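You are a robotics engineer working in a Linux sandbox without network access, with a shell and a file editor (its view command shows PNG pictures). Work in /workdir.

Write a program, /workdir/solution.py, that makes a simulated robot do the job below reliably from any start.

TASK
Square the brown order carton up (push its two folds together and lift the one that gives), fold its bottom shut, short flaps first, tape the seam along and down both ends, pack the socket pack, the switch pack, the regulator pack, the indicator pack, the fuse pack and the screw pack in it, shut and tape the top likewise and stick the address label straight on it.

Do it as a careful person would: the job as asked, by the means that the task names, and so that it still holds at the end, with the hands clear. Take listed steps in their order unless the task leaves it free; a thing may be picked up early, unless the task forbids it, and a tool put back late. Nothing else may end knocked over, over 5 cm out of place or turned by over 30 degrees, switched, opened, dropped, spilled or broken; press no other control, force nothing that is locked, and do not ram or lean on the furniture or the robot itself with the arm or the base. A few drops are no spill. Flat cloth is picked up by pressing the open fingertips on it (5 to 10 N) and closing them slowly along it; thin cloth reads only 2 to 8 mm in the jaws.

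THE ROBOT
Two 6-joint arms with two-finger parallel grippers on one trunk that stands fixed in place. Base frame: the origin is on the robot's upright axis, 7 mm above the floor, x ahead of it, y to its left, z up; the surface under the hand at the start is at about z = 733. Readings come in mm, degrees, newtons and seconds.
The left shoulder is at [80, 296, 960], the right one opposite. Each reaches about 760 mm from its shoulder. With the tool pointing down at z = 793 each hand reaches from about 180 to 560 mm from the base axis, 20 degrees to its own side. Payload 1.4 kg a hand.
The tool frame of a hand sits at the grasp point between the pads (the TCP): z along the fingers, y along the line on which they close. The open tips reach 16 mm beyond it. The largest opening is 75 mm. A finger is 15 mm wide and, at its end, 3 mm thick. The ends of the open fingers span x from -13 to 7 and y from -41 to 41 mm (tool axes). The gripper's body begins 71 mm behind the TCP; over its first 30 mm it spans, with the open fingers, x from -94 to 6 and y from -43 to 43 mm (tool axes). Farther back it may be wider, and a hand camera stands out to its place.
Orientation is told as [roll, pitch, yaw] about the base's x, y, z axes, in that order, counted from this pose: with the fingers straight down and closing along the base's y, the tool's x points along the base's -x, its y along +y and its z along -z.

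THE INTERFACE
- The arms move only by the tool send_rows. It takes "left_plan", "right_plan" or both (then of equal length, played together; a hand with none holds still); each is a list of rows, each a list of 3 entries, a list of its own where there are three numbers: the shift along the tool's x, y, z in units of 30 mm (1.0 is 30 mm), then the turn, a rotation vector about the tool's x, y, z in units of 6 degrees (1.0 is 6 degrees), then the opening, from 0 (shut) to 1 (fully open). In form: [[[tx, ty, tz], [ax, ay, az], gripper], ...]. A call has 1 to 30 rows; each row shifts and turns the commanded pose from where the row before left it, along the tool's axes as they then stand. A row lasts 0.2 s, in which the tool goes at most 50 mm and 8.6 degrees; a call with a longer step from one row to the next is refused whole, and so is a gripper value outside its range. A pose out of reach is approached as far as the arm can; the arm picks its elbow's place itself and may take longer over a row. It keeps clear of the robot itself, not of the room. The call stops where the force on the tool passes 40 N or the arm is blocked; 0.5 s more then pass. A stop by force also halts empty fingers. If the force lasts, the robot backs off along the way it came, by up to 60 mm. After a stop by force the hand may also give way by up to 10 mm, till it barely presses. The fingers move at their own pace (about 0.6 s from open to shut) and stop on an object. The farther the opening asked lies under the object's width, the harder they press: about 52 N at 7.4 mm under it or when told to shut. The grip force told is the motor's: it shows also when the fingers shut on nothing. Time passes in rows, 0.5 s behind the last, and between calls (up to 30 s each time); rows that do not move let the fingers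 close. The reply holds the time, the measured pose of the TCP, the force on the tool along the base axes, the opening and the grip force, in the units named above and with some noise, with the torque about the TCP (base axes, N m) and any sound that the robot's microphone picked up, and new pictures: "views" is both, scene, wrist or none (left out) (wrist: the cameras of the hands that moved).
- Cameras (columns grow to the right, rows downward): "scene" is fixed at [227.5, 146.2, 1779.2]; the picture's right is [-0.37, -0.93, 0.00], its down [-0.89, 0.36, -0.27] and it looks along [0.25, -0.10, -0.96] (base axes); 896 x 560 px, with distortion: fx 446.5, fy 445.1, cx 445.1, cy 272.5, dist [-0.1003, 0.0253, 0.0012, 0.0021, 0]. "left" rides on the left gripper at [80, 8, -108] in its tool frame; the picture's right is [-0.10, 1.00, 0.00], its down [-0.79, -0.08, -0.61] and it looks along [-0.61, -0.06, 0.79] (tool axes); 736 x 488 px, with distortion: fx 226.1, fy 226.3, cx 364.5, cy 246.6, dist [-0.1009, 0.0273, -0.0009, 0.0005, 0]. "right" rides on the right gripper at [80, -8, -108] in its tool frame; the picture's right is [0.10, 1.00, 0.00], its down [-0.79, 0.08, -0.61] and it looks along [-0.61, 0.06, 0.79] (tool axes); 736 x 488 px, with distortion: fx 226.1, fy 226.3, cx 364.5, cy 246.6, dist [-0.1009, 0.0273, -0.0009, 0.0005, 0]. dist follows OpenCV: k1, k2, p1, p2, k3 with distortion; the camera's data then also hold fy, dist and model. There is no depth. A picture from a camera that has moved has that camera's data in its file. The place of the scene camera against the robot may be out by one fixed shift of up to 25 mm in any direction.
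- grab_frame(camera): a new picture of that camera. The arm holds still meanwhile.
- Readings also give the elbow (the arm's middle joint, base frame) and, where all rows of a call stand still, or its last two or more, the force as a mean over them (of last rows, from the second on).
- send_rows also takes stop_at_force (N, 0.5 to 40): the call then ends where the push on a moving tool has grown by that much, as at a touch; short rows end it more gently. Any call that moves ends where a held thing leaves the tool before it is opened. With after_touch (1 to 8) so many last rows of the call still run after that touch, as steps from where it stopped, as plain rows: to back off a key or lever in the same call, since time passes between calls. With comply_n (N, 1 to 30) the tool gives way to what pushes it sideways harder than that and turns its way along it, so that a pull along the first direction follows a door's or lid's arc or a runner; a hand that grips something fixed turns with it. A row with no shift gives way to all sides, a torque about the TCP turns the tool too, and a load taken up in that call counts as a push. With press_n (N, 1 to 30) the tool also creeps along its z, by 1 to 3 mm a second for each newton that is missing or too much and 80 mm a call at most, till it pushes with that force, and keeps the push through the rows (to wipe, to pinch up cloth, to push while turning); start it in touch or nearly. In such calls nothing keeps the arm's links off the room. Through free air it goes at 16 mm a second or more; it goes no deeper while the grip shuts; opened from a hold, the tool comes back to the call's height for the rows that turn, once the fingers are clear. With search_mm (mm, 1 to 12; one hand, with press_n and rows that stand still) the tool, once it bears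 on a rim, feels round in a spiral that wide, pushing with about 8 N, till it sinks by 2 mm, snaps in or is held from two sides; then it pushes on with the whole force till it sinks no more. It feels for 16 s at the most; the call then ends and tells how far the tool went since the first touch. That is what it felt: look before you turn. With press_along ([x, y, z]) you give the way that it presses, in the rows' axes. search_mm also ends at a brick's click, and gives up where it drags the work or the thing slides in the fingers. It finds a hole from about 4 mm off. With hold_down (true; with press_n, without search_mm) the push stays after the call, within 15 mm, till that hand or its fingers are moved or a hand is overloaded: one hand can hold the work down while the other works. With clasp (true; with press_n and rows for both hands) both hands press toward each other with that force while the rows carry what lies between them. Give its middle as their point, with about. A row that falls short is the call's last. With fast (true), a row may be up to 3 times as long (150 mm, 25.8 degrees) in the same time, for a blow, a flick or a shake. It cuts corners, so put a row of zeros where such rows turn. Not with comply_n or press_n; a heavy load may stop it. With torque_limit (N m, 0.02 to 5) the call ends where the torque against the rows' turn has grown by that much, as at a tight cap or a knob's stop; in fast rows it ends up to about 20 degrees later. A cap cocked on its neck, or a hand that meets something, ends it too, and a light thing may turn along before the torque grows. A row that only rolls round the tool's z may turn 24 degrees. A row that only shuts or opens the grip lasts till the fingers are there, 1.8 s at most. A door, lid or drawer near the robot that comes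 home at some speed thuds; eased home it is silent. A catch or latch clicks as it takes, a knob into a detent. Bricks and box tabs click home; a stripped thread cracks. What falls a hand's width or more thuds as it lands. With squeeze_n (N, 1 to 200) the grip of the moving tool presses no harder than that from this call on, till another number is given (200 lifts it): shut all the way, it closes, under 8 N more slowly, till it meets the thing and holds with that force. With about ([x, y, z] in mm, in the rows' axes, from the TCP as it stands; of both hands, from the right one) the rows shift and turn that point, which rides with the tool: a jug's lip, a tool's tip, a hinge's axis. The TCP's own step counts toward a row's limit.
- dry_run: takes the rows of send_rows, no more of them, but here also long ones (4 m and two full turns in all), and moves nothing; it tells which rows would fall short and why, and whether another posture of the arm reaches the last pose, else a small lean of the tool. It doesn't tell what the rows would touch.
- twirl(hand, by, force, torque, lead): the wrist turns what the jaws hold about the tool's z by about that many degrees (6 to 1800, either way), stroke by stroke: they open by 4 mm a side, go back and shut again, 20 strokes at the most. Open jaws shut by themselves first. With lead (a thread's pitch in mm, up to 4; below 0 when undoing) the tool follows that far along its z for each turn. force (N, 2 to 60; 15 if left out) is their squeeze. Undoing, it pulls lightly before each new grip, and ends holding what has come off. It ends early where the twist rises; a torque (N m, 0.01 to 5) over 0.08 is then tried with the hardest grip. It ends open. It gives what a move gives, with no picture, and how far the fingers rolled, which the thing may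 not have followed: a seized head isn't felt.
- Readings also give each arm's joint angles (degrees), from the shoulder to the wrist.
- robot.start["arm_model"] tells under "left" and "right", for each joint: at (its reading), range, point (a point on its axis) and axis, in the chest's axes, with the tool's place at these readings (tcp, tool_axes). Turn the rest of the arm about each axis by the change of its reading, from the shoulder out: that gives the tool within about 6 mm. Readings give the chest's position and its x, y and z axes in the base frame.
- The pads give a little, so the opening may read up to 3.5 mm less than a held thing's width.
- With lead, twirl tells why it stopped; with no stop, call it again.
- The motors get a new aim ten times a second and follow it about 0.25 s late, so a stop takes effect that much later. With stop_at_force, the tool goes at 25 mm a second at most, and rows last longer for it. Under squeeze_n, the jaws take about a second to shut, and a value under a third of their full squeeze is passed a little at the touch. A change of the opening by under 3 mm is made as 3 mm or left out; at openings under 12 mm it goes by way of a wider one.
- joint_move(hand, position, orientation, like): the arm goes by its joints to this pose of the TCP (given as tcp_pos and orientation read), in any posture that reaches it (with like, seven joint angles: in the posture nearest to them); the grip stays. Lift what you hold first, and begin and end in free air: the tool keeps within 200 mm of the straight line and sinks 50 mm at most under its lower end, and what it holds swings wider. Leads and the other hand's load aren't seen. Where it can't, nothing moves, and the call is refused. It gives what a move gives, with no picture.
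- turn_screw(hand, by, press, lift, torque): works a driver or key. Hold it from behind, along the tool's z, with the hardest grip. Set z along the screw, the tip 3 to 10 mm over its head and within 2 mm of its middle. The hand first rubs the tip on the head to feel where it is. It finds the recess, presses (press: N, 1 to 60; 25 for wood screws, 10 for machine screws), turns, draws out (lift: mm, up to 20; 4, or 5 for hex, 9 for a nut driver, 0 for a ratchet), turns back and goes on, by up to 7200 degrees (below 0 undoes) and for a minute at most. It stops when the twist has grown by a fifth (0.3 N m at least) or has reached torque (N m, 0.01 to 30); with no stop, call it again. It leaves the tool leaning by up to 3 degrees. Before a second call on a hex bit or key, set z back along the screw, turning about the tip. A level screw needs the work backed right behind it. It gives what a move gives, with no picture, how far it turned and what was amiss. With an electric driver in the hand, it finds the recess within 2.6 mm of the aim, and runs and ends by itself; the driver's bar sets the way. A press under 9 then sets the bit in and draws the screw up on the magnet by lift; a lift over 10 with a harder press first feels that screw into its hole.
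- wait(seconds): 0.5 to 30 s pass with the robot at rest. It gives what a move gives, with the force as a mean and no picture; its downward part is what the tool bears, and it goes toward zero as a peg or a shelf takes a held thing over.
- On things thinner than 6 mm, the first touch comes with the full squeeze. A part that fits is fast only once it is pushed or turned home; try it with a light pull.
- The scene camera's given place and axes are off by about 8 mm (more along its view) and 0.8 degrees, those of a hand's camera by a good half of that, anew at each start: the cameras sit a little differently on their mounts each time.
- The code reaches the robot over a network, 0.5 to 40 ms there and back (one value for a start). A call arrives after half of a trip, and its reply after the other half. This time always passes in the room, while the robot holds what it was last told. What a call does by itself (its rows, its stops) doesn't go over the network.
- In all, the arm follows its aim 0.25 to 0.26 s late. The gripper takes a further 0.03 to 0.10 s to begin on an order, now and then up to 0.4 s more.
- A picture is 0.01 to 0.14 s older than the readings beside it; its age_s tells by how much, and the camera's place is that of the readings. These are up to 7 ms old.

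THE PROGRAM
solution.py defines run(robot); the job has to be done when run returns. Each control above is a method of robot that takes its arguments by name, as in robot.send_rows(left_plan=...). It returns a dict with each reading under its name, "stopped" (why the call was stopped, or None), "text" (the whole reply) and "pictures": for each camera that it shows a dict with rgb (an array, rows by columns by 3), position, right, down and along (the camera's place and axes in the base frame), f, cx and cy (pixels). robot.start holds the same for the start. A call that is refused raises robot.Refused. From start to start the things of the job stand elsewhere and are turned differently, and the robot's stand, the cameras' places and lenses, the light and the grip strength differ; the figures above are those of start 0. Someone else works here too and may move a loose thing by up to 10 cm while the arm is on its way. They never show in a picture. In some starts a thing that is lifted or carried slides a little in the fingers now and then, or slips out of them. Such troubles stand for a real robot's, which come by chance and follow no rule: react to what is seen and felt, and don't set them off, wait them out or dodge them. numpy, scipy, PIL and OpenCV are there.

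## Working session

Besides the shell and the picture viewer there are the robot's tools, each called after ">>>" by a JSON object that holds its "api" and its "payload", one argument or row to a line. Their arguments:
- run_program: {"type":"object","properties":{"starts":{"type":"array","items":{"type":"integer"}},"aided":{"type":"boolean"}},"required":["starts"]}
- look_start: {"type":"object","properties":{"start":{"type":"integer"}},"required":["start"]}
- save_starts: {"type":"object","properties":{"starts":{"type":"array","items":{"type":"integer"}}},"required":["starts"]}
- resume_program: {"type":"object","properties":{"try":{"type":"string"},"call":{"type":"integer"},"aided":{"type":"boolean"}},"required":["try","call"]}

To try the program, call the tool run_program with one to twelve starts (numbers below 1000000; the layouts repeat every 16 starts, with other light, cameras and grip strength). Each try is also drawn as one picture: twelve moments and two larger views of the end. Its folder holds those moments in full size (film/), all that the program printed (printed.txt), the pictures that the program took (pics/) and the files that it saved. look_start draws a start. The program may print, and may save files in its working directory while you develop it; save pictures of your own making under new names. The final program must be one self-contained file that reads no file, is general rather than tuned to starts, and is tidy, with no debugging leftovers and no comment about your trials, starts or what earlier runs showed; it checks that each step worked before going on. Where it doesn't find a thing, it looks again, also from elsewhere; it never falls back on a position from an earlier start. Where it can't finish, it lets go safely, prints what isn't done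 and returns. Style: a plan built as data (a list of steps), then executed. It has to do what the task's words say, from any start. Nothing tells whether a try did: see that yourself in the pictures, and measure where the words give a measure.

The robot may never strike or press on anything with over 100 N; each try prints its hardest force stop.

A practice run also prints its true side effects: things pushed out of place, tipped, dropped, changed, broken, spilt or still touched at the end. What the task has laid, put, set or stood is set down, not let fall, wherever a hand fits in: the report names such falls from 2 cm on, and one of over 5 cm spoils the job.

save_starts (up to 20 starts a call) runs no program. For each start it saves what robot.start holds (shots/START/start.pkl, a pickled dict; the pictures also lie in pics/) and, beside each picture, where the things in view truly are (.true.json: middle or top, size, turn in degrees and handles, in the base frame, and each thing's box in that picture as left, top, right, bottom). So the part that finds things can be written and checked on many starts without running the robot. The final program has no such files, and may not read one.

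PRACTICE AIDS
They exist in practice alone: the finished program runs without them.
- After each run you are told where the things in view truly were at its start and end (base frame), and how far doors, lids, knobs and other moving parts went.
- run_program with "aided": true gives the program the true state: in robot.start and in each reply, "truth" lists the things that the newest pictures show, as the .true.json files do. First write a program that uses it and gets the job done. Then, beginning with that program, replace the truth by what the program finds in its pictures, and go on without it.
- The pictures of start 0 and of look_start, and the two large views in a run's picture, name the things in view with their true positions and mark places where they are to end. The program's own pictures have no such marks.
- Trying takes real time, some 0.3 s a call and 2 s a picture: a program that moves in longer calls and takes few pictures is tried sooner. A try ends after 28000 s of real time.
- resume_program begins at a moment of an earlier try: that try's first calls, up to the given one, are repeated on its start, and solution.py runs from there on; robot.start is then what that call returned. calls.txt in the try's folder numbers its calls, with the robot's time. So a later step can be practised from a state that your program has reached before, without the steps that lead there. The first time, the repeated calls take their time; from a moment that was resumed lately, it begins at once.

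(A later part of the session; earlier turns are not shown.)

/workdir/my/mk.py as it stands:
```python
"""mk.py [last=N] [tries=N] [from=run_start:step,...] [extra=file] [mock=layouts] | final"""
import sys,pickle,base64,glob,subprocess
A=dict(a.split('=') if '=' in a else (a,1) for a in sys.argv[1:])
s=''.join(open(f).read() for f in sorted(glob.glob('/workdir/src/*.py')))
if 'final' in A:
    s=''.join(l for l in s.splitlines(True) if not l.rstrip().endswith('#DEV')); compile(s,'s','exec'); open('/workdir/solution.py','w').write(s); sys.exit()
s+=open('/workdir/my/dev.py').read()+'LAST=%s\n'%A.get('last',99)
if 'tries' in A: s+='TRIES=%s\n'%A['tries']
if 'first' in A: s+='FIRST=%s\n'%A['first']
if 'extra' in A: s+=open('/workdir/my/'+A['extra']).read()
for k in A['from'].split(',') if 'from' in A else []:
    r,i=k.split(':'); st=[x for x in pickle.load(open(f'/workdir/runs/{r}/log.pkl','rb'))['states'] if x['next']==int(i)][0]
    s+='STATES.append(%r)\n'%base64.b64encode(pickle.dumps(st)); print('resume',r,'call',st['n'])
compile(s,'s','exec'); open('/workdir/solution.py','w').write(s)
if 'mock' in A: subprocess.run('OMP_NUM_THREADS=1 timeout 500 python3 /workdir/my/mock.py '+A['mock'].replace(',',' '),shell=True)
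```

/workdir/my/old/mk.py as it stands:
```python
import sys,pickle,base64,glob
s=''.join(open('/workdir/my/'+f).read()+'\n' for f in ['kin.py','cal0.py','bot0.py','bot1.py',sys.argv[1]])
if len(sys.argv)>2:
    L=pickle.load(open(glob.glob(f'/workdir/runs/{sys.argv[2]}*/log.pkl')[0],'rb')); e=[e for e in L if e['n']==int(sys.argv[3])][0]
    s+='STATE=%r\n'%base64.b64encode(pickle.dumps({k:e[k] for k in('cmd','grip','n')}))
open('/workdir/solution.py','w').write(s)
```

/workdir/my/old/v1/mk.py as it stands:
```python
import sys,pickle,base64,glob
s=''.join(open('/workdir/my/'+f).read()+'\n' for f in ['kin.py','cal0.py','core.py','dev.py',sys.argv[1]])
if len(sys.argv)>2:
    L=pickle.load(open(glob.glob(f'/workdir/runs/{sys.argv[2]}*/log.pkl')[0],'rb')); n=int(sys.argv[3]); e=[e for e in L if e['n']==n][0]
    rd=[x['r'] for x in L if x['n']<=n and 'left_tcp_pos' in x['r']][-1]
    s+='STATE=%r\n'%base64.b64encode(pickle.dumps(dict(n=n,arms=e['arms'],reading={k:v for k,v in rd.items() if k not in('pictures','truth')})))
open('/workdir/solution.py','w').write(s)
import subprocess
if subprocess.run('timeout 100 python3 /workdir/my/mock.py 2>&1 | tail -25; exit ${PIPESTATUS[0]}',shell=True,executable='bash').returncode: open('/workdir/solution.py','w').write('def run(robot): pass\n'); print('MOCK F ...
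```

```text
truly, at the start (base frame, mm): brown order carton middle [449.0, 106.0, 746.0], turned -86.0 degrees; socket pack middle [414.0, 280.0, 766.0], turned -98.0 degrees; brown order carton inside top [402.0, 102.0, 822.0], turned -86.0 degrees; switch pack middle [490.0, 369.0, 766.0], turned -117.0 degrees; regulator pack middle [629.0, 290.0, 765.0], turned -155.0 degrees; indicator pack middle [432.0, 571.0, 758.0], turned -173.0 degrees; fuse pack middle [601.0, 383.0, 760.0], turned -119.0 degrees; screw pack middle [749.0, 438.0, 759.0], turned 49.0 degrees; address label middle [509.0, -388.0, 819.0], turned -107.0 degrees; brown order carton back bottom flap middle [369.0, -50.0, 755.0], turned to 0.0 degrees (shut 90.0, open 0.0); brown order carton front bottom flap middle [358.0, 99.0, 746.0], turned to 0.0 degrees (shut 90.0, open 0.0); brown order carton left bottom flap middle [359.0, 134.0, 752.0], turned to 0.0 degrees (shut 90.0, open 0.0); brown order carton back wall middle [460.0, -44.0, 755.0], turned to 178.0 degrees (shut 90.0, open 0.0); brown order carton left wall middle [447.0, 141.0, 752.0], turned to 2.0 degrees (shut 90.0, open 0.0); brown order carton back top flap middle [551.0, -37.0, 755.0], turned to 0.0 degrees (shut 90.0, open 0.0); brown order carton front top flap middle [540.0, 113.0, 746.0], turned to 0.0 degrees (shut 90.0, open 0.0)
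truly, at the end (base frame, mm): brown order carton middle [484.0, 4.0, 799.0], turned -92.0 degrees; address label middle [432.0, 7.0, 854.0], turned -1.0 degrees; label feeder middle [534.0, -395.0, 781.0], turned -107.0 degrees; brown order carton left top flap middle [411.0, 76.0, 847.0], turned to 90.9 degrees (shut 90.0, open 0.0); brown order carton left wall middle [411.0, 115.0, 799.0], turned to 87.4 degrees (shut 90.0, open 0.0); brown order carton right top flap middle [404.0, -71.0, 846.0], turned to 93.1 degrees (shut 90.0, open 0.0); brown order carton right wall middle [404.0, -109.0, 799.0], turned to 87.4 degrees (shut 90.0, open 0.0); red tape gun middle [572.0, -210.0, 773.0], turned 1.0 degrees; brown order carton front top flap middle [446.0, 5.0, 852.0], turned to 90.3 degrees (shut 90.0, open 0.0); brown order carton back top flap middle [369.0, 1.0, 852.0], turned to 90.2 degrees (shut 90.0, open 0.0); brown order carton back wall middle [331.0, 2.0, 799.0], turned to 92.6 degrees (shut 90.0, open 0.0)
truly, parts that move: brown order carton back bottom flap turns from 90 (shut) to 0 (open) degrees: 0 at the start, 0 to 90.4 on the way, 90 at the end; brown order carton front bottom flap turns from 90 (shut) to 0 (open) degrees: 0 at the start, 0 to 90.4 on the way, 90 at the end; brown order carton left bottom flap turns from 90 (shut) to 0 (open) degrees: 0 at the start, 0 to 153.5 on the way, 89.7 at the end; brown order carton back wall turns from 90 (shut) to 0 (open) degrees: 178 at the start, 45 to 178 on the way, 92.6 at the end; brown order carton left wall turns from 90 (shut) to 0 (open) degrees: 2 at the start, 2 to 135 on the way, 87.4 at the end; brown order carton back top flap turns from 90 (shut) to 0 (open) degrees: 0 at the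 start, -0.1 to 90.4 on the way, 90.2 at the end; brown order carton front top flap turns from 90 (shut) to 0 (open) degrees: 0 at the start, 0 to 90.3 on the way, 90.3 at the end; brown order carton left top flap turns from 90 (shut) to 0 (open) degrees: 0 at the start, -0.5 to 150.1 on the way, 90.9 at the end

start 191: the program ran to its end; ended at 1381 s after 569 calls; force stops 1, the hardest at 43 N; side effects: none; picture: runs/113_start191/film.png
truly, at the start (base frame, mm): brown order carton middle [382.0, 189.0, 744.0], turned -46.0 degrees; socket pack middle [372.0, 440.0, 764.0], turned -16.0 degrees; brown order carton inside top [348.0, 156.0, 821.0], turned -46.0 degrees; switch pack middle [262.0, 466.0, 764.0], turned 74.0 degrees; regulator pack middle [414.0, 578.0, 763.0], turned -13.0 degrees; indicator pack middle [479.0, 477.0, 756.0], turned 143.0 degrees; fuse pack middle [529.0, 336.0, 758.0], turned 17.0 degrees; screw pack middle [584.0, 464.0, 757.0], turned 50.0 degrees; address label middle [469.0, -323.0, 817.0], turned -95.0 degrees; brown order carton left wall middle [357.0, 214.0, 750.0], turned to 2.0 degrees (shut 90.0, open 0.0); brown order carton left bottom flap middle [295.0, 153.0, 750.0], turned to 0.0 degrees (shut 90.0, open 0.0); brown order carton left top flap middle [420.0, 275.0, 750.0], turned to 0.0 degrees (shut 90.0, open 0.0); brown order carton front bottom flap middle [317.0, 125.0, 744.0], turned to 0.0 degrees (shut 90.0, open 0.0); brown order carton back bottom flap middle [421.0, 18.0, 753.0], turned to 0.0 degrees (shut 90.0, open 0.0); brown order carton front top flap middle [447.0, 253.0, 744.0], turned to 0.0 degrees (shut 90.0, open 0.0); brown order carton back wall middle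 [487.0, 82.0, 753.0], turned to 178.0 degrees (shut 90.0, open 0.0)
truly, at the end (base frame, mm): brown order carton middle [507.0, 129.0, 797.0], turned -91.0 degrees; address label middle [457.0, 132.0, 852.0], turned -1.0 degrees; brown order carton left top flap middle [432.0, 200.0, 845.0], turned to 92.1 degrees (shut 90.0, open 0.0); brown order carton left wall middle [431.0, 239.0, 797.0], turned to 87.4 degrees (shut 90.0, open 0.0); label feeder middle [495.0, -325.0, 780.0], turned -95.0 degrees; brown order carton back top flap middle [391.0, 124.0, 850.0], turned to 90.2 degrees (shut 90.0, open 0.0); brown order carton front top flap middle [468.0, 129.0, 850.0], turned to 90.3 degrees (shut 90.0, open 0.0); brown order carton back wall middle [353.0, 124.0, 797.0], turned to 92.6 degrees (shut 90.0, open 0.0); brown order carton right top flap middle [427.0, 53.0, 846.0], turned to 91.0 degrees (shut 90.0, open 0.0); red tape gun middle [531.0, -97.0, 771.0], turned 17.0 degrees; brown order carton right wall middle [428.0, 15.0, 797.0], turned to 87.4 degrees (shut 90.0, open 0.0)
truly, parts that move: brown order carton left wall turns from 90 (shut) to 0 (open) degrees: 2 at the start, 2 to 135 on the way, 87.4 at the end; brown order carton left bottom flap turns from 90 (shut) to 0 (open) degrees: 0 at the start, 0 to 154.7 on the way, 89.7 at the end; brown order carton left top flap turns from 90 (shut) to 0 (open) degrees: 0 at the start, -1.5 to 151.8 on the way, 92.1 at the end; brown order carton front bottom flap turns from 90 (shut) to 0 (open) degrees: 0 at the start, 0 to 90.4 on the way, 90 at the end; brown order carton back bottom flap turns from 90 (shut) to 0 (open) degrees: 0 at the start, 0 to 90.4 on the way, 90 at the end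; brown order carton front top flap turns from 90 (shut) to 0 (open) degrees: 0 at the start, 0 to 90.4 on the way, 90.3 at the end; brown order carton back wall turns from 90 (shut) to 0 (open) degrees: 178 at the start, 45 to 178 on the way, 92.6 at the end; brown order carton back top flap turns from 90 (shut) to 0 (open) degrees: 0 at the start, 0 to 90.3 on the way, 90.2 at the end
pinch the label: stopped in row 1 (right hand): the force on the tool passed its limit at 43 N (the readings are from after the stop); the commanded pose is now the measured one
lay the address label on: the label is not in the jaws

start 192: the program ran to its end; ended at 1459 s after 618 calls; force stops 0; side effects: none; picture: runs/113_start192/film.png
truly, at the start (base frame, mm): brown order carton middle [371.0, 14.0, 735.0], turned -99.0 degrees; socket pack middle [683.0, 281.0, 755.0], turned 1.0 degrees; brown order carton inside top [325.0, 21.0, 811.0], turned -99.0 degrees; switch pack middle [332.0, 279.0, 755.0], turned -162.0 degrees; regulator pack middle [335.0, 189.0, 754.0], turned -93.0 degrees; indicator pack middle [407.0, 377.0, 747.0], turned -108.0 degrees; fuse pack middle [540.0, 165.0, 749.0], turned 12.0 degrees; screw pack middle [500.0, 303.0, 748.0], turned -99.0 degrees; address label middle [388.0, -503.0, 808.0], turned -93.0 degrees; brown order carton front bottom flap middle [281.0, 28.0, 735.0], turned to 0.0 degrees (shut 90.0, open 0.0); brown order carton left bottom flap middle [290.0, 62.0, 741.0], turned to 0.0 degrees (shut 90.0, open 0.0); brown order carton back bottom flap middle [258.0, -120.0, 744.0], turned to 0.0 degrees (shut 90.0, open 0.0); brown order carton left wall middle [376.0, 48.0, 741.0], turned to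 2.0 degrees (shut 90.0, open 0.0); brown order carton back wall middle [348.0, -134.0, 744.0], turned to 178.0 degrees (shut 90.0, open 0.0); brown order carton front top flap middle [461.0, -1.0, 735.0], turned to 0.0 degrees (shut 90.0, open 0.0); brown order carton left top flap middle [463.0, 35.0, 741.0], turned to 0.0 degrees (shut 90.0, open 0.0)
truly, at the end (base frame, mm): brown order carton middle [503.0, 0.0, 788.0], turned -92.0 degrees; address label middle [449.0, 5.0, 843.0], turned -2.0 degrees; red tape gun middle [436.0, -305.0, 762.0], turned -16.0 degrees; label feeder middle [414.0, -505.0, 770.0], turned -93.0 degrees; brown order carton left top flap middle [430.0, 72.0, 836.0], turned to 92.0 degrees (shut 90.0, open 0.0); brown order carton left wall middle [429.0, 110.0, 788.0], turned to 87.4 degrees (shut 90.0, open 0.0); brown order carton right top flap middle [422.0, -75.0, 837.0], turned to 90.8 degrees (shut 90.0, open 0.0); brown order carton right wall middle [423.0, -113.0, 788.0], turned to 87.4 degrees (shut 90.0, open 0.0); brown order carton back top flap middle [387.0, -4.0, 841.0], turned to 90.2 degrees (shut 90.0, open 0.0); brown order carton front top flap middle [465.0, 1.0, 841.0], turned to 90.2 degrees (shut 90.0, open 0.0)
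truly, parts that move: brown order carton front bottom flap turns from 90 (shut) to 0 (open) degrees: 0 at the start, 0 to 90.4 on the way, 90 at the end; brown order carton left bottom flap turns from 90 (shut) to 0 (open) degrees: 0 at the start, 0 to 151.3 on the way, 89.7 at the end; brown order carton back bottom flap turns from 90 (shut) to 0 (open) degrees: 0 at the start, 0 to 90.4 on the way, 90 at the end; brown order carton left wall turns from 90 (shut) to 0 (open) degrees: 2 at the start, 2 to 135 on the way, 87.4 at the end; brown order carton back wall turns from 90 (shut) to 0 (open) degrees: 178 at the start, 45 to 178 on the way, 92.6 at the end; brown order carton front top flap turns from 90 (shut) to 0 (open) degrees: 0 at the start, 0 to 90.4 on the way, 90.2 at the end; brown order carton left top flap turns from 90 (shut) to 0 (open) degrees: 0 at the start, -1.5 to 151.8 on the way, 92 at the end; brown order carton back top flap turns from 90 (shut) to 0 (open) degrees: 0 at the start, 0 to 90.3 on the way, 90.2 at the end
move the packs aside: stopped in row 10 (left hand): the held thing left the tool; the commanded pose is now the measured one
move the packs aside: stopped in row 1 (left hand): the held thing left the tool; the commanded pose is now the measured one

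start 193: the program ran to its end; ended at 1561 s after 655 calls; force stops 0; side effects: none; picture: runs/113_start193/film.png
truly, at the start (base frame, mm): brown order carton middle [482.0, 87.0, 745.0], turned -107.0 degrees; socket pack middle [334.0, 183.0, 765.0], turned -130.0 degrees; brown order carton inside top [437.0, 101.0, 822.0], turned -107.0 degrees; switch pack middle [494.0, 296.0, 765.0], turned -165.0 degrees; regulator pack middle [672.0, 69.0, 764.0], turned 118.0 degrees; indicator pack middle [610.0, 266.0, 757.0], turned -176.0 degrees; fuse pack middle [698.0, 334.0, 759.0], turned 173.0 degrees; screw pack middle [688.0, -26.0, 758.0], turned -125.0 degrees; address label middle [605.0, -518.0, 818.0], turned -98.0 degrees; brown order carton back bottom flap middle [350.0, -29.0, 754.0], turned to 0.0 degrees (shut 90.0, open 0.0); brown order carton back wall middle [438.0, -56.0, 754.0], turned to 178.0 degrees (shut 90.0, open 0.0); brown order carton front bottom flap middle [394.0, 114.0, 745.0], turned to 0.0 degrees (shut 90.0, open 0.0); brown order carton left bottom flap middle [408.0, 146.0, 751.0], turned to 0.0 degrees (shut 90.0, open 0.0); brown order carton back top flap middle [525.0, -83.0, 754.0], turned to 0.0 degrees (shut 90.0, open 0.0); brown order carton left wall middle [492.0, 121.0, 751.0], turned to 2.0 degrees (shut 90.0, open 0.0); brown order carton front top flap middle [569.0, 60.0, 745.0], turned to 0.0 degrees (shut 90.0, open 0.0)
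truly, at the end (base frame, mm): brown order carton middle [505.0, 4.0, 798.0], turned -89.0 degrees; indicator pack middle [392.0, -60.0, 764.0], turned -176.0 degrees; address label middle [452.0, 3.0, 853.0], turned 2.0 degrees; red tape gun middle [481.0, -354.0, 772.0], turned 2.0 degrees; brown order carton right top flap middle [428.0, -74.0, 847.0], turned to 90.6 degrees (shut 90.0, open 0.0); brown order carton right wall middle [430.0, -112.0, 798.0], turned to 87.4 degrees (shut 90.0, open 0.0); brown order carton left top flap middle [429.0, 73.0, 846.0], turned to 91.5 degrees (shut 90.0, open 0.0); brown order carton left wall middle [426.0, 111.0, 798.0], turned to 87.4 degrees (shut 90.0, open 0.0); label feeder middle [631.0, -522.0, 781.0], turned -98.0 degrees; brown order carton back top flap middle [390.0, -4.0, 851.0], turned to 90.2 degrees (shut 90.0, open 0.0); brown order carton front top flap middle [467.0, 4.0, 851.0], turned to 90.3 degrees (shut 90.0, open 0.0); brown order carton back wall middle [352.0, -5.0, 798.0], turned to 92.6 degrees (shut 90.0, open 0.0)
truly, parts that move: brown order carton back bottom flap turns from 90 (shut) to 0 (open) degrees: 0 at the start, 0 to 90.4 on the way, 90 at the end; brown order carton back wall turns from 90 (shut) to 0 (open) degrees: 178 at the start, 45 to 178 on the way, 92.6 at the end; brown order carton front bottom flap turns from 90 (shut) to 0 (open) degrees: 0 at the start, 0 to 90.4 on the way, 90 at the end; brown order carton left bottom flap turns from 90 (shut) to 0 (open) degrees: 0 at the start, 0 to 152.2 on the way, 89.7 at the end; brown order carton back top flap turns from 90 (shut) to 0 (open) degrees: 0 at the start, 0 to 90.3 on the way, 90.2 at the end; brown order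 carton left wall turns from 90 (shut) to 0 (open) degrees: 2 at the start, 2 to 135 on the way, 87.4 at the end; brown order carton front top flap turns from 90 (shut) to 0 (open) degrees: 0 at the start, 0 to 90.4 on the way, 90.3 at the end; brown order carton right bottom flap turns from 90 (shut) to 0 (open) degrees: -0 at the start, -0 to 150.5 on the way, 89.7 at the end
bring the packs within reach: the screw pack does not come along
bring the packs within reach: the screw pack does not come along

start 194: the program ran to its end; ended at 1359 s after 568 calls; force stops 0; side effects: none; picture: runs/113_start194/film.png
truly, at the start (base frame, mm): brown order carton middle [424.0, 123.0, 752.0], turned -97.0 degrees; socket pack middle [487.0, 476.0, 772.0], turned 13.0 degrees; brown order carton inside top [378.0, 129.0, 828.0], turned -97.0 degrees; switch pack middle [324.0, 330.0, 772.0], turned -52.0 degrees; regulator pack middle [586.0, 477.0, 771.0], turned 158.0 degrees; indicator pack middle [660.0, 334.0, 764.0], turned 102.0 degrees; fuse pack middle [452.0, 341.0, 766.0], turned -84.0 degrees; screw pack middle [613.0, 162.0, 765.0], turned -1.0 degrees; address label middle [439.0, -387.0, 825.0], turned -97.0 degrees; brown order carton back bottom flap middle [316.0, -15.0, 761.0], turned to 0.0 degrees (shut 90.0, open 0.0); brown order carton back wall middle [407.0, -26.0, 761.0], turned to 178.0 degrees (shut 90.0, open 0.0); brown order carton front bottom flap middle [334.0, 134.0, 752.0], turned to 0.0 degrees (shut 90.0, open 0.0); brown order carton left bottom flap middle [342.0, 168.0, 758.0], turned to 0.0 degrees (shut 90.0, open 0.0); brown order carton left wall middle [429.0, 158.0, 758.0], turned to 2.0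 degrees (shut 90.0, open 0.0); brown order carton back top flap middle [497.0, -37.0, 761.0], turned to 0.0 degrees (shut 90.0, open 0.0); brown order carton front top flap middle [515.0, 112.0, 752.0], turned to 0.0 degrees (shut 90.0, open 0.0)
truly, at the end (base frame, mm): brown order carton middle [511.0, 10.0, 805.0], turned -91.0 degrees; address label middle [460.0, 9.0, 860.0], turned 0.0 degrees; label feeder middle [464.0, -390.0, 787.0], turned -97.0 degrees; red tape gun middle [385.0, -232.0, 779.0], turned -6.0 degrees; brown order carton left top flap middle [437.0, 82.0, 854.0], turned to 89.9 degrees (shut 90.0, open 0.0); brown order carton left wall middle [436.0, 120.0, 805.0], turned to 87.4 degrees (shut 90.0, open 0.0); brown order carton right top flap middle [431.0, -66.0, 853.0], turned to 91.6 degrees (shut 90.0, open 0.0); brown order carton right wall middle [431.0, -104.0, 805.0], turned to 87.4 degrees (shut 90.0, open 0.0); brown order carton back top flap middle [395.0, 6.0, 858.0], turned to 90.2 degrees (shut 90.0, open 0.0); brown order carton front top flap middle [472.0, 11.0, 858.0], turned to 90.2 degrees (shut 90.0, open 0.0); brown order carton back wall middle [357.0, 6.0, 805.0], turned to 92.6 degrees (shut 90.0, open 0.0)
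truly, parts that move: brown order carton back bottom flap turns from 90 (shut) to 0 (open) degrees: 0 at the start, 0 to 90.3 on the way, 90 at the end; brown order carton back wall turns from 90 (shut) to 0 (open) degrees: 178 at the start, 45 to 178 on the way, 92.6 at the end; brown order carton front bottom flap turns from 90 (shut) to 0 (open) degrees: 0 at the start, 0 to 90.4 on the way, 90 at the end; brown order carton left bottom flap turns from 90 (shut) to 0 (open) degrees: 0 at the start, 0 to 153.4 on the way, 89.7 at the end; brown order carton left wall turns from 90 (shut) to 0 (open) degrees: 2 at the start, 2 to 135 on the way, 87.4 at the end; brown order carton back top flap turns from 90 (shut) to 0 (open) degrees: 0 at the start, 0 to 90.4 on the way, 90.2 at the end; brown order carton front top flap turns from 90 (shut) to 0 (open) degrees: 0 at the start, 0 to 90.3 on the way, 90.2 at the end; brown order carton left top flap turns from 90 (shut) to 0 (open) degrees: 0 at the start, -1.5 to 148.1 on the way, 89.9 at the end

start 195: the program ran to its end; ended at 1446 s after 606 calls; force stops 0; side effects: none; picture: runs/113_start195/film.png
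truly, at the start (base frame, mm): brown order carton middle [412.0, 3.0, 742.0], turned -114.0 degrees; socket pack middle [319.0, 279.0, 762.0], turned 144.0 degrees; brown order carton inside top [369.0, 22.0, 818.0], turned -114.0 degrees; switch pack middle [273.0, 141.0, 762.0], turned 161.0 degrees; regulator pack middle [410.0, 268.0, 761.0], turned -109.0 degrees; indicator pack middle [453.0, 406.0, 754.0], turned -92.0 degrees; fuse pack middle [268.0, 378.0, 756.0], turned 94.0 degrees; screw pack middle [555.0, 176.0, 755.0], turned -34.0 degrees; address label middle [388.0, -479.0, 815.0], turned -94.0 degrees; brown order carton back wall middle [351.0, -134.0, 751.0], turned to 178.0 degrees (shut 90.0, open 0.0); brown order carton back bottom flap middle [268.0, -97.0, 751.0], turned to 0.0 degrees (shut 90.0, open 0.0); brown order carton front bottom flap middle [329.0, 40.0, 742.0], turned to 0.0 degrees (shut 90.0, open 0.0); brown order carton back top flap middle [435.0, -171.0, 751.0], turned to 0.0 degrees (shut 90.0, open 0.0); brown order carton left bottom flap middle [346.0, 70.0, 748.0], turned to 0.0 degrees (shut 90.0, open 0.0); brown order carton left wall middle [426.0, 35.0, 748.0], turned to 2.0 degrees (shut 90.0, open 0.0); brown order carton front top flap middle [496.0, -34.0, 742.0], turned to 0.0 degrees (shut 90.0, open 0.0)
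truly, at the end (base frame, mm): brown order carton middle [490.0, -5.0, 795.0], turned -97.0 degrees; address label middle [439.0, 1.0, 850.0], turned -7.0 degrees; label feeder middle [413.0, -481.0, 777.0], turned -94.0 degrees; red tape gun middle [501.0, -340.0, 769.0], turned -1.0 degrees; brown order carton left top flap middle [424.0, 74.0, 843.0], turned to 90.9 degrees (shut 90.0, open 0.0); brown order carton right top flap middle [403.0, -71.0, 844.0], turned to 90.2 degrees (shut 90.0, open 0.0); brown order carton left wall middle [427.0, 113.0, 795.0], turned to 87.4 degrees (shut 90.0, open 0.0); brown order carton right wall middle [400.0, -109.0, 795.0], turned to 87.4 degrees (shut 90.0, open 0.0); brown order carton back top flap middle [375.0, 3.0, 848.0], turned to 90.2 degrees (shut 90.0, open 0.0); brown order carton front top flap middle [452.0, 0.0, 848.0], turned to 90.2 degrees (shut 90.0, open 0.0); brown order carton back wall middle [337.0, 8.0, 795.0], turned to 92.6 degrees (shut 90.0, open 0.0)
truly, parts that move: brown order carton back wall turns from 90 (shut) to 0 (open) degrees: 178 at the start, 45 to 178 on the way, 92.6 at the end; brown order carton back bottom flap turns from 90 (shut) to 0 (open) degrees: 0 at the start, 0 to 90.4 on the way, 90 at the end; brown order carton front bottom flap turns from 90 (shut) to 0 (open) degrees: 0 at the start, 0 to 90.4 on the way, 90 at the end; brown order carton back top flap turns from 90 (shut) to 0 (open) degrees: 0 at the start, 0 to 90.4 on the way, 90.2 at the end; brown order carton left bottom flap turns from 90 (shut) to 0 (open) degrees: 0 at the start, 0 to 153.3 on the way, 89.7 at the end; brown order carton left wall turns from 90 (shut) to 0 (open) degrees: 2 at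 the start, 2 to 135 on the way, 87.4 at the end; brown order carton front top flap turns from 90 (shut) to 0 (open) degrees: 0 at the start, -0.2 to 90.3 on the way, 90.2 at the end; brown order carton left top flap turns from 90 (shut) to 0 (open) degrees: 0 at the start, -1.5 to 150.1 on the way, 90.9 at the end
move the packs aside: the switch pack lies elsewhere now
pack the socket pack: stopped in row 6 (left hand): the held thing left the tool; the commanded pose is now the measured one

start 196: the program ran to its end; ended at 1518 s after 651 calls; force stops 0; side effects: none; picture: runs/113_start196/film.png
truly, at the start (base frame, mm): socket pack middle [414.0, 599.0, 770.0], turned -114.0 degrees; brown order carton inside top [517.0, 253.0, 827.0], turned -163.0 degrees; switch pack middle [410.0, 461.0, 770.0], turned -144.0 degrees; regulator pack middle [407.0, 361.0, 769.0], turned -30.0 degrees; indicator pack middle [584.0, 443.0, 762.0], turned -123.0 degrees; fuse pack middle [288.0, 394.0, 764.0], turned 74.0 degrees; screw pack middle [615.0, 565.0, 763.0], turned 155.0 degrees; address label middle [543.0, -354.0, 823.0], turned -100.0 degrees; brown order carton back bottom flap middle [360.0, 253.0, 759.0], turned to 0.0 degrees (shut 90.0, open 0.0); brown order carton right top flap middle [378.0, 71.0, 753.0], turned to -0.0 degrees (shut 90.0, open 0.0); brown order carton right bottom flap middle [328.0, 239.0, 753.0], turned to -0.0 degrees (shut 90.0, open 0.0); brown order carton back top flap middle [413.0, 77.0, 759.0], turned to 0.0 degrees (shut 90.0, open 0.0); brown order carton right wall middle [353.0, 155.0, 753.0], turned to 2.0 degrees (shut 90.0, open 0.0); brown order carton back wall middle [386.0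, 165.0, 759.0], turned to 178.0 degrees (shut 90.0, open 0.0); brown order carton front bottom flap middle [504.0, 295.0, 750.0], turned to 0.0 degrees (shut 90.0, open 0.0); brown order carton left bottom flap middle [539.0, 302.0, 756.0], turned to 0.0 degrees (shut 90.0, open 0.0)
truly, at the end (base frame, mm): brown order carton middle [491.0, 73.0, 803.0], turned -97.0 degrees; address label middle [440.0, 83.0, 858.0], turned -7.0 degrees; brown order carton left top flap middle [425.0, 152.0, 851.0], turned to 91.3 degrees (shut 90.0, open 0.0); brown order carton left wall middle [429.0, 190.0, 803.0], turned to 87.4 degrees (shut 90.0, open 0.0); label feeder middle [569.0, -358.0, 786.0], turned -100.0 degrees; brown order carton back top flap middle [376.0, 81.0, 856.0], turned to 90.2 degrees (shut 90.0, open 0.0); brown order carton front top flap middle [453.0, 77.0, 856.0], turned to 90.3 degrees (shut 90.0, open 0.0); brown order carton back wall middle [338.0, 86.0, 803.0], turned to 92.6 degrees (shut 90.0, open 0.0); red tape gun middle [516.0, -143.0, 777.0], turned 4.0 degrees; brown order carton right top flap middle [404.0, 6.0, 852.0], turned to 90.3 degrees (shut 90.0, open 0.0); brown order carton right wall middle [400.0, -32.0, 803.0], turned to 87.4 degrees (shut 90.0, open 0.0)
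truly, parts that move: brown order carton back bottom flap turns from 90 (shut) to 0 (open) degrees: 0 at the start, 0 to 90.4 on the way, 90 at the end; brown order carton right top flap turns from 90 (shut) to 0 (open) degrees: -0 at the start, -0 to 149.1 on the way, 90.3 at the end; brown order carton right bottom flap turns from 90 (shut) to 0 (open) degrees: -0 at the start, -0 to 152.9 on the way, 89.7 at the end; brown order carton back top flap turns from 90 (shut) to 0 (open) degrees: 0 at the start, 0 to 90.3 on the way, 90.2 at the end; brown order carton right wall turns from 90 (shut) to 0 (open) degrees: 2 at the start, 2 to 91.7 on the way, 87.4 at the end; brown order carton back wall turns from 90 (shut) to 0 (open) degrees: 178 at the start, 45 to 178 on the way, 92.6 at the end; brown order carton front bottom flap turns from 90 (shut) to 0 (open) degrees: 0 at the start, 0 to 90.4 on the way, 90 at the end; brown order carton left bottom flap turns from 90 (shut) to 0 (open) degrees: 0 at the start, 0 to 151.5 on the way, 89.7 at the end
tape the bottom seam: the tape does not hold the flaps

start 197: the program ran to its end; ended at 1411 s after 583 calls; force stops 0; side effects: none; picture: runs/113_start197/film.png
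truly, at the start (base frame, mm): brown order carton middle [426.0, 162.0, 750.0], turned -88.0 degrees; socket pack middle [473.0, 557.0, 770.0], turned 34.0 degrees; brown order carton inside top [379.0, 161.0, 826.0], turned -88.0 degrees; switch pack middle [337.0, 404.0, 770.0], turned -160.0 degrees; regulator pack middle [625.0, 460.0, 769.0], turned 81.0 degrees; indicator pack middle [448.0, 366.0, 762.0], turned -151.0 degrees; fuse pack middle [607.0, 355.0, 764.0], turned 84.0 degrees; screw pack middle [641.0, 280.0, 763.0], turned 57.0 degrees; address label middle [515.0, -336.0, 823.0], turned -105.0 degrees; brown order carton back bottom flap middle [339.0, 10.0, 759.0], turned to 0.0 degrees (shut 90.0, open 0.0); brown order carton front bottom flap middle [335.0, 160.0, 750.0], turned to 0.0 degrees (shut 90.0, open 0.0); brown order carton back wall middle [430.0, 13.0, 759.0], turned to 178.0 degrees (shut 90.0, open 0.0); brown order carton left bottom flap middle [338.0, 195.0, 756.0], turned to 0.0 degrees (shut 90.0, open 0.0); brown order carton left wall middle [425.0, 198.0, 756.0], turned to 2.0 degrees (shut 90.0, open 0.0); brown order carton back top flap middle [522.0, 15.0, 759.0], turned to 0.0 degrees (shut 90.0, open 0.0); brown order carton front top flap middle [518.0, 165.0, 750.0], turned to 0.0 degrees (shut 90.0, open 0.0)
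truly, at the end (base frame, mm): brown order carton middle [503.0, 50.0, 803.0], turned -88.0 degrees; address label middle [454.0, 48.0, 858.0], turned 2.0 degrees; brown order carton left top flap middle [426.0, 118.0, 851.0], turned to 91.4 degrees (shut 90.0, open 0.0); brown order carton left wall middle [423.0, 156.0, 803.0], turned to 87.4 degrees (shut 90.0, open 0.0); label feeder middle [541.0, -343.0, 785.0], turned -105.0 degrees; brown order carton front top flap middle [465.0, 49.0, 856.0], turned to 90.2 degrees (shut 90.0, open 0.0); brown order carton back top flap middle [388.0, 40.0, 856.0], turned to 90.2 degrees (shut 90.0, open 0.0); brown order carton right wall middle [430.0, -67.0, 803.0], turned to 87.4 degrees (shut 90.0, open 0.0); brown order carton right top flap middle [428.0, -29.0, 850.0], turned to 92.6 degrees (shut 90.0, open 0.0); brown order carton back wall middle [350.0, 39.0, 803.0], turned to 92.6 degrees (shut 90.0, open 0.0); red tape gun middle [592.0, -126.0, 777.0], turned 16.0 degrees
truly, parts that move: brown order carton back bottom flap turns from 90 (shut) to 0 (open) degrees: 0 at the start, 0 to 90.4 on the way, 90 at the end; brown order carton front bottom flap turns from 90 (shut) to 0 (open) degrees: 0 at the start, 0 to 90.4 on the way, 90 at the end; brown order carton back wall turns from 90 (shut) to 0 (open) degrees: 178 at the start, 45 to 178 on the way, 92.6 at the end; brown order carton left bottom flap turns from 90 (shut) to 0 (open) degrees: 0 at the start, 0 to 150.5 on the way, 89.7 at the end; brown order carton left wall turns from 90 (shut) to 0 (open) degrees: 2 at the start, 2 to 135 on the way, 87.4 at the end; brown order carton back top flap turns from 90 (shut) to 0 (open) degrees: 0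 at the start, 0 to 90.4 on the way, 90.2 at the end; brown order carton front top flap turns from 90 (shut) to 0 (open) degrees: 0 at the start, -0.3 to 90.4 on the way, 90.2 at the end; brown order carton left top flap turns from 90 (shut) to 0 (open) degrees: 0 at the start, -1.5 to 151 on the way, 91.4 at the end

start 198: the program ran to its end; ended at 1323 s after 562 calls; force stops 0; side effects: none; picture: runs/113_start198/film.png
truly, at the start (base frame, mm): brown order carton middle [427.0, 55.0, 744.0], turned -86.0 degrees; socket pack middle [499.0, 358.0, 765.0], turned -110.0 degrees; brown order carton inside top [380.0, 51.0, 821.0], turned -86.0 degrees; switch pack middle [389.0, 436.0, 765.0], turned -139.0 degrees; regulator pack middle [399.0, 272.0, 764.0], turned 33.0 degrees; indicator pack middle [494.0, 244.0, 757.0], turned -35.0 degrees; fuse pack middle [601.0, 266.0, 759.0], turned 12.0 degrees; screw pack middle [277.0, 410.0, 758.0], turned -1.0 degrees; address label middle [443.0, -443.0, 818.0], turned -88.0 degrees; brown order carton back bottom flap middle [346.0, -101.0, 753.0], turned to 0.0 degrees (shut 90.0, open 0.0); brown order carton left bottom flap middle [338.0, 84.0, 751.0], turned to 0.0 degrees (shut 90.0, open 0.0); brown order carton front bottom flap middle [336.0, 48.0, 744.0], turned to 0.0 degrees (shut 90.0, open 0.0); brown order carton left wall middle [425.0, 90.0, 751.0], turned to 2.0 degrees (shut 90.0, open 0.0); brown order carton back wall middle [437.0, -95.0, 753.0], turned to 178.0 degrees (shut 90.0, open 0.0); brown order carton left top flap middle [512.0, 96.0, 751.0], turned to 0.0 degrees (shut 90.0, open 0.0); brown order carton front top flap middle [518.0, 61.0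, 744.0], turned to 0.0 degrees (shut 90.0, open 0.0)
truly, at the end (base frame, mm): brown order carton middle [487.0, 2.0, 797.0], turned -94.0 degrees; address label middle [439.0, 8.0, 852.0], turned -4.0 degrees; label feeder middle [469.0, -442.0, 780.0], turned -88.0 degrees; red tape gun middle [415.0, -267.0, 772.0], turned 3.0 degrees; brown order carton left top flap middle [417.0, 78.0, 846.0], turned to 91.4 degrees (shut 90.0, open 0.0); brown order carton left wall middle [418.0, 116.0, 798.0], turned to 87.4 degrees (shut 90.0, open 0.0); brown order carton right top flap middle [403.0, -69.0, 846.0], turned to 91.6 degrees (shut 90.0, open 0.0); brown order carton right wall middle [402.0, -107.0, 798.0], turned to 87.4 degrees (shut 90.0, open 0.0); brown order carton back top flap middle [372.0, 4.0, 851.0], turned to 90.2 degrees (shut 90.0, open 0.0); brown order carton front top flap middle [449.0, 5.0, 850.0], turned to 90.3 degrees (shut 90.0, open 0.0); brown order carton back wall middle [333.0, 6.0, 798.0], turned to 92.6 degrees (shut 90.0, open 0.0)
truly, parts that move: brown order carton back bottom flap turns from 90 (shut) to 0 (open) degrees: 0 at the start, 0 to 90.4 on the way, 90 at the end; brown order carton left bottom flap turns from 90 (shut) to 0 (open) degrees: 0 at the start, 0 to 150.4 on the way, 89.7 at the end; brown order carton front bottom flap turns from 90 (shut) to 0 (open) degrees: 0 at the start, 0 to 90.4 on the way, 90 at the end; brown order carton left wall turns from 90 (shut) to 0 (open) degrees: 2 at the start, 2 to 135 on the way, 87.4 at the end; brown order carton back wall turns from 90 (shut) to 0 (open) degrees: 178 at the start, 45 to 178 on the way, 92.6 at the end; brown order carton left top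 flap turns from 90 (shut) to 0 (open) degrees: 0 at the start, -0.9 to 151.1 on the way, 91.4 at the end; brown order carton front top flap turns from 90 (shut) to 0 (open) degrees: 0 at the start, -0.1 to 90.4 on the way, 90.3 at the end; brown order carton back top flap turns from 90 (shut) to 0 (open) degrees: 0 at the start, 0 to 90.4 on the way, 90.2 at the end
```

```bash
cd /workdir && ls runs/113_start196 runs/113_start196/film; ls runs/113_start196/pics | wc -l; ls runs/113_start196/pics | tail -4; cat > my/endm.py <<'E'
import sys,glob,cv2,numpy as np,os
ims=[]
for d in sorted(glob.glob(f'/workdir/runs/{sys.argv[1]}_start*')):
    P=sorted(glob.glob(d+'/pics/*.png'),key=lambda f:(int(os.path.basename(f).split('_')[0]),f))[-2:]
    t=np.hstack([cv2.imread(p)[90:290,263:473] for p in P]); t=cv2.resize(t,None,fx=1.2,fy=1.2)
    cv2.putText(t,d.split('start')[-1],(3,16),0,.6,(0,255,255),2); ims.append(t)
ims+=[0*ims[0]]*(-len(ims)%3)
cv2.imwrite('/workdir/my/m.png',np.vstack([np.hstack(ims[i:i+3]) for i in range(0,len(ims),3)]))
E
python3 my/endm.py 113
```

```text
runs/113_start196:
calls.txt
film
film.png
pics
printed.txt
solution.py

runs/113_start196/film:
00_0s.png
01_41s.png
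02_109s.png
03_159s.png
04_228s.png
05_338s.png
06_497s.png
07_687s.png
08_949s.png
09_1118s.png
10_1309s.png
11_1518s.png
282
706_left.json
706_left.png
706_right.json
706_right.png
```

View /workdir/my/m.png

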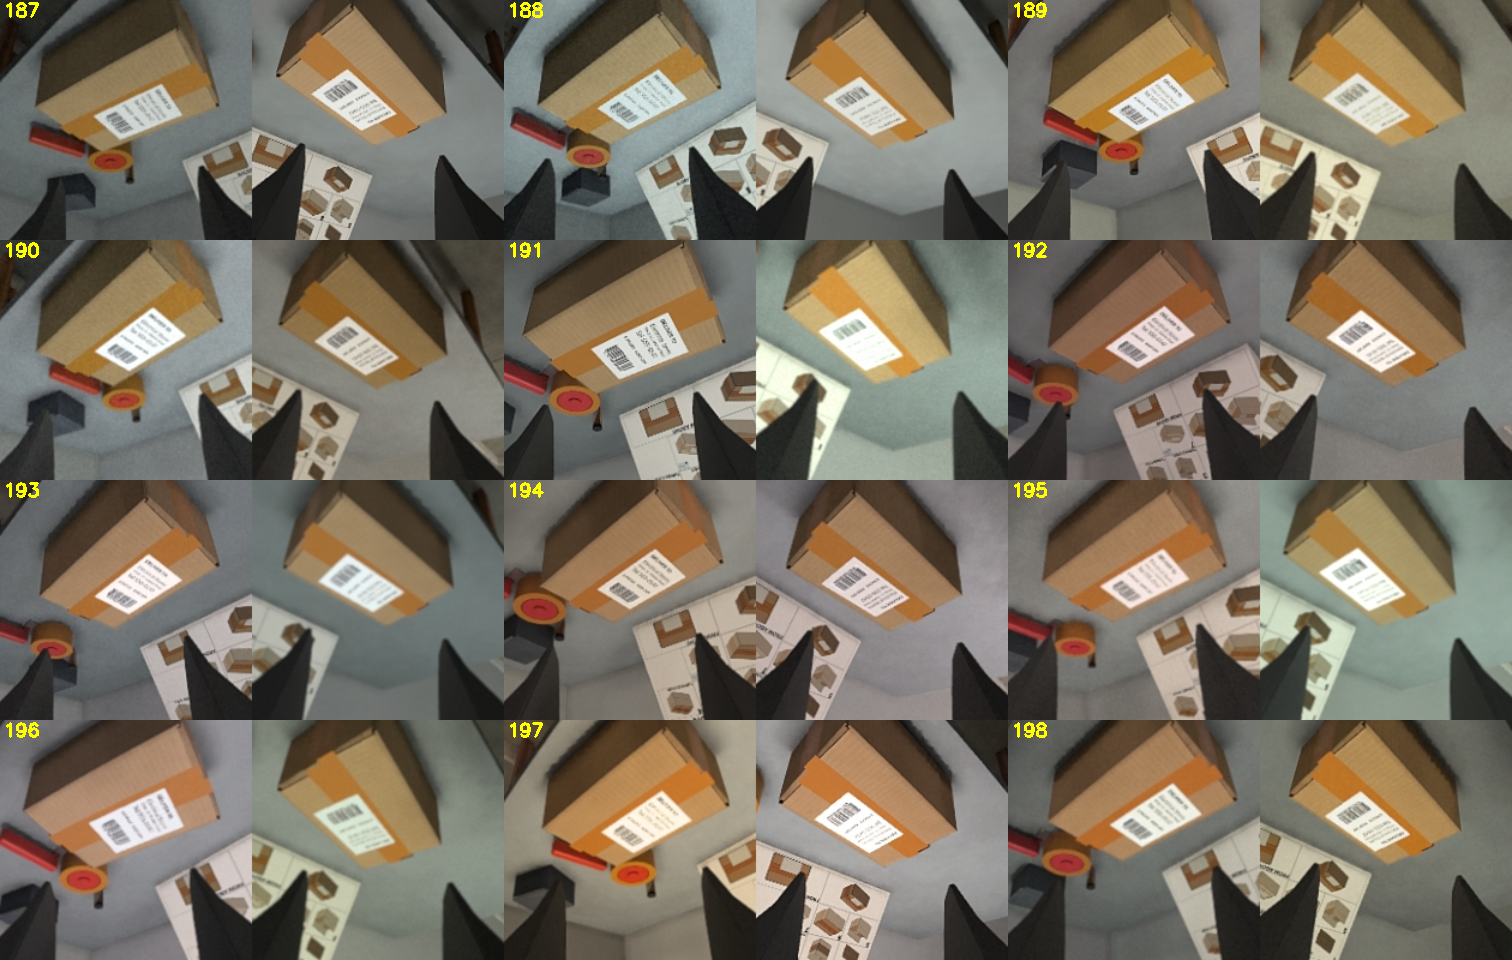

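```bash
cd /workdir && ls runs/113_start196/pics/*.png | xargs -n1 basename | tr '\n' ' '; echo; grep -n "joint_move\|wait" runs/113_start196/calls.txt | head -20
```

```text
000_left.png 000_right.png 000_scene.png 004_left.png 004_right.png 006_left.png 006_right.png 009_left.png 009_right.png 011_left.png 011_right.png 014_left.png 014_right.png 016_left.png 016_right.png 019_left.png 019_right.png 021_left.png 021_right.png 024_left.png 024_right.png 026_left.png 026_right.png 029_left.png 029_right.png 031_left.png 031_right.png 034_left.png 034_right.png 036_left.png 036_right.png 039_right.png 051_right.png 054_left.png 067_left.png 067_right.png 074_left.png 074_right.png 081_left.png 081_right.png 083_left.png 096_left.png 109_left.png 109_right.png 138_left.png 138_right.png 147_left.png 147_right.png 168_left.png 168_right.png 173_left.png 173_right.png 178_left.png 178_right.png 182_left.png 182_right.png 205_left.png 205_right.png 207_right.png 214_left.png 214_right.png 287_left.png 287_right.png 294_left.png 294_right.png 296_left.png 296_right.png 298_left.png 298_right.png 300_left.png 300_right.png 302_right.png 309_left.png 309_right.png 382_left.png 382_right.png 386_left.png 386_right.png 390_left.png 390_right.png 398_left.png 398_right.png 406_left.png 406_right.png 410_left.png 410_right.png 412_left.png 417_left.png 417_right.png 428_left.png 430_left.png 435_left.png 435_right.png 446_left.png 449_left.png 455_left.png 455_right.png 463_left.png 465_left.png 471_left.png 471_right.png 479_left.png 481_left.png 486_left.png 486_right.png 497_left.png 500_left.png 506_left.png 506_right.png 514_left.png 519_left.png 519_right.png 539_left.png 539_right.png 544_left.png 544_right.png 549_left.png 549_right.png 554_left.png 554_right.png 577_left.png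 577_right.png 579_right.png 585_left.png 585_right.png 656_left.png 656_right.png 661_left.png 661_right.png 667_left.png 667_right.png 671_left.png 671_right.png 673_right.png 682_right.png 685_right.png 691_left.png 691_right.png 693_left.png 706_left.png 706_right.png 
106:106 253.2 s wait
135:135 338.5 s wait
168:168 447.9 s wait
252:252 585.4 s joint_move
253:253 586.1 s joint_move
485:485 1117.8 s wait
520:520 1239.5 s wait
```

```bash
cd /workdir && python3 - <<'E'
import cv2,numpy as np
d='runs/113_start196/pics/'
N=['205_left','205_right','214_left','214_right','287_left','287_right','294_left','294_right','309_left','309_right','382_left','382_right','386_left','386_right','390_left','390_right']
ims=[]
for n in N:
    t=cv2.resize(cv2.imread(d+n+'.png')[50:290,218:518],None,fx=1.25,fy=1.25); cv2.putText(t,n,(3,16),0,.6,(0,255,255),2); ims.append(t)
cv2.imwrite('my/m.png',np.vstack([np.hstack(ims[i:i+4]) for i in range(0,16,4)]))
E
```

```text
(no output)
```

View /workdir/my/m.png

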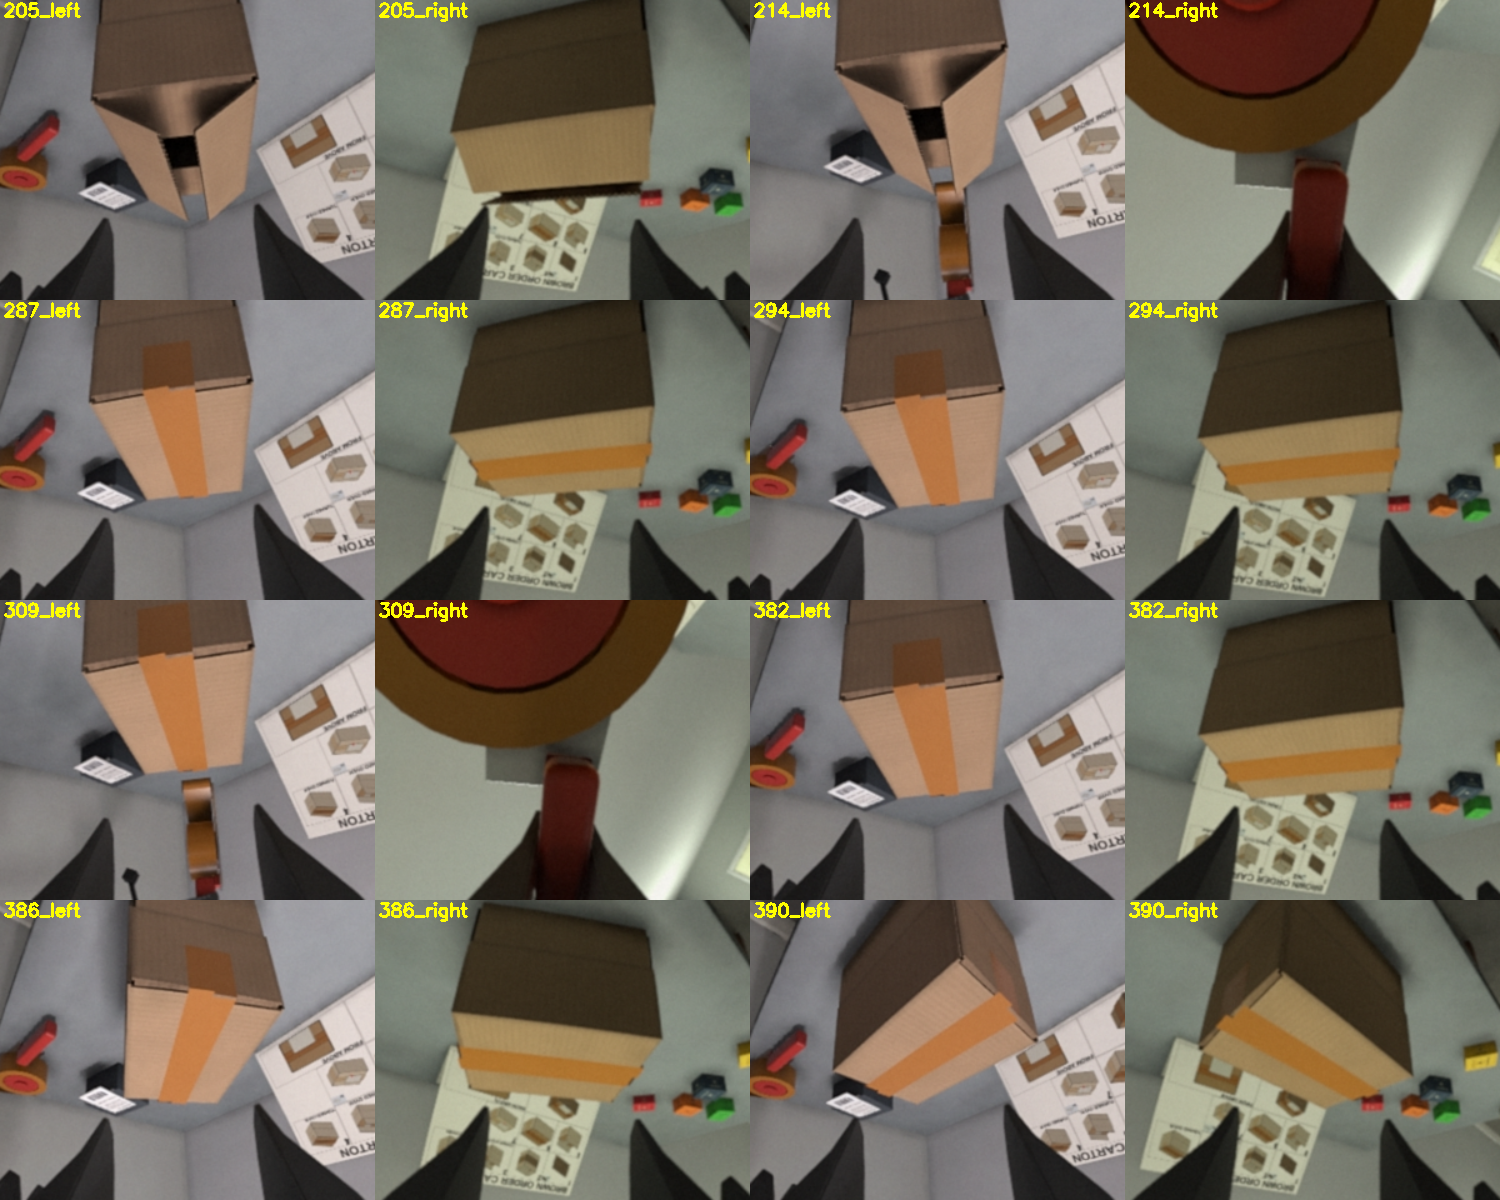

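```bash
cd /workdir && python3 my/mk.py && tail -3 solution.py
```

```text
    finally:
        print('== end t%d real %d'%(SPY.last['time'],time.time()-t0)); pickle.dump(dict(states=saved,shots=SPY.log),open('log.pkl','wb'))
LAST=99
```

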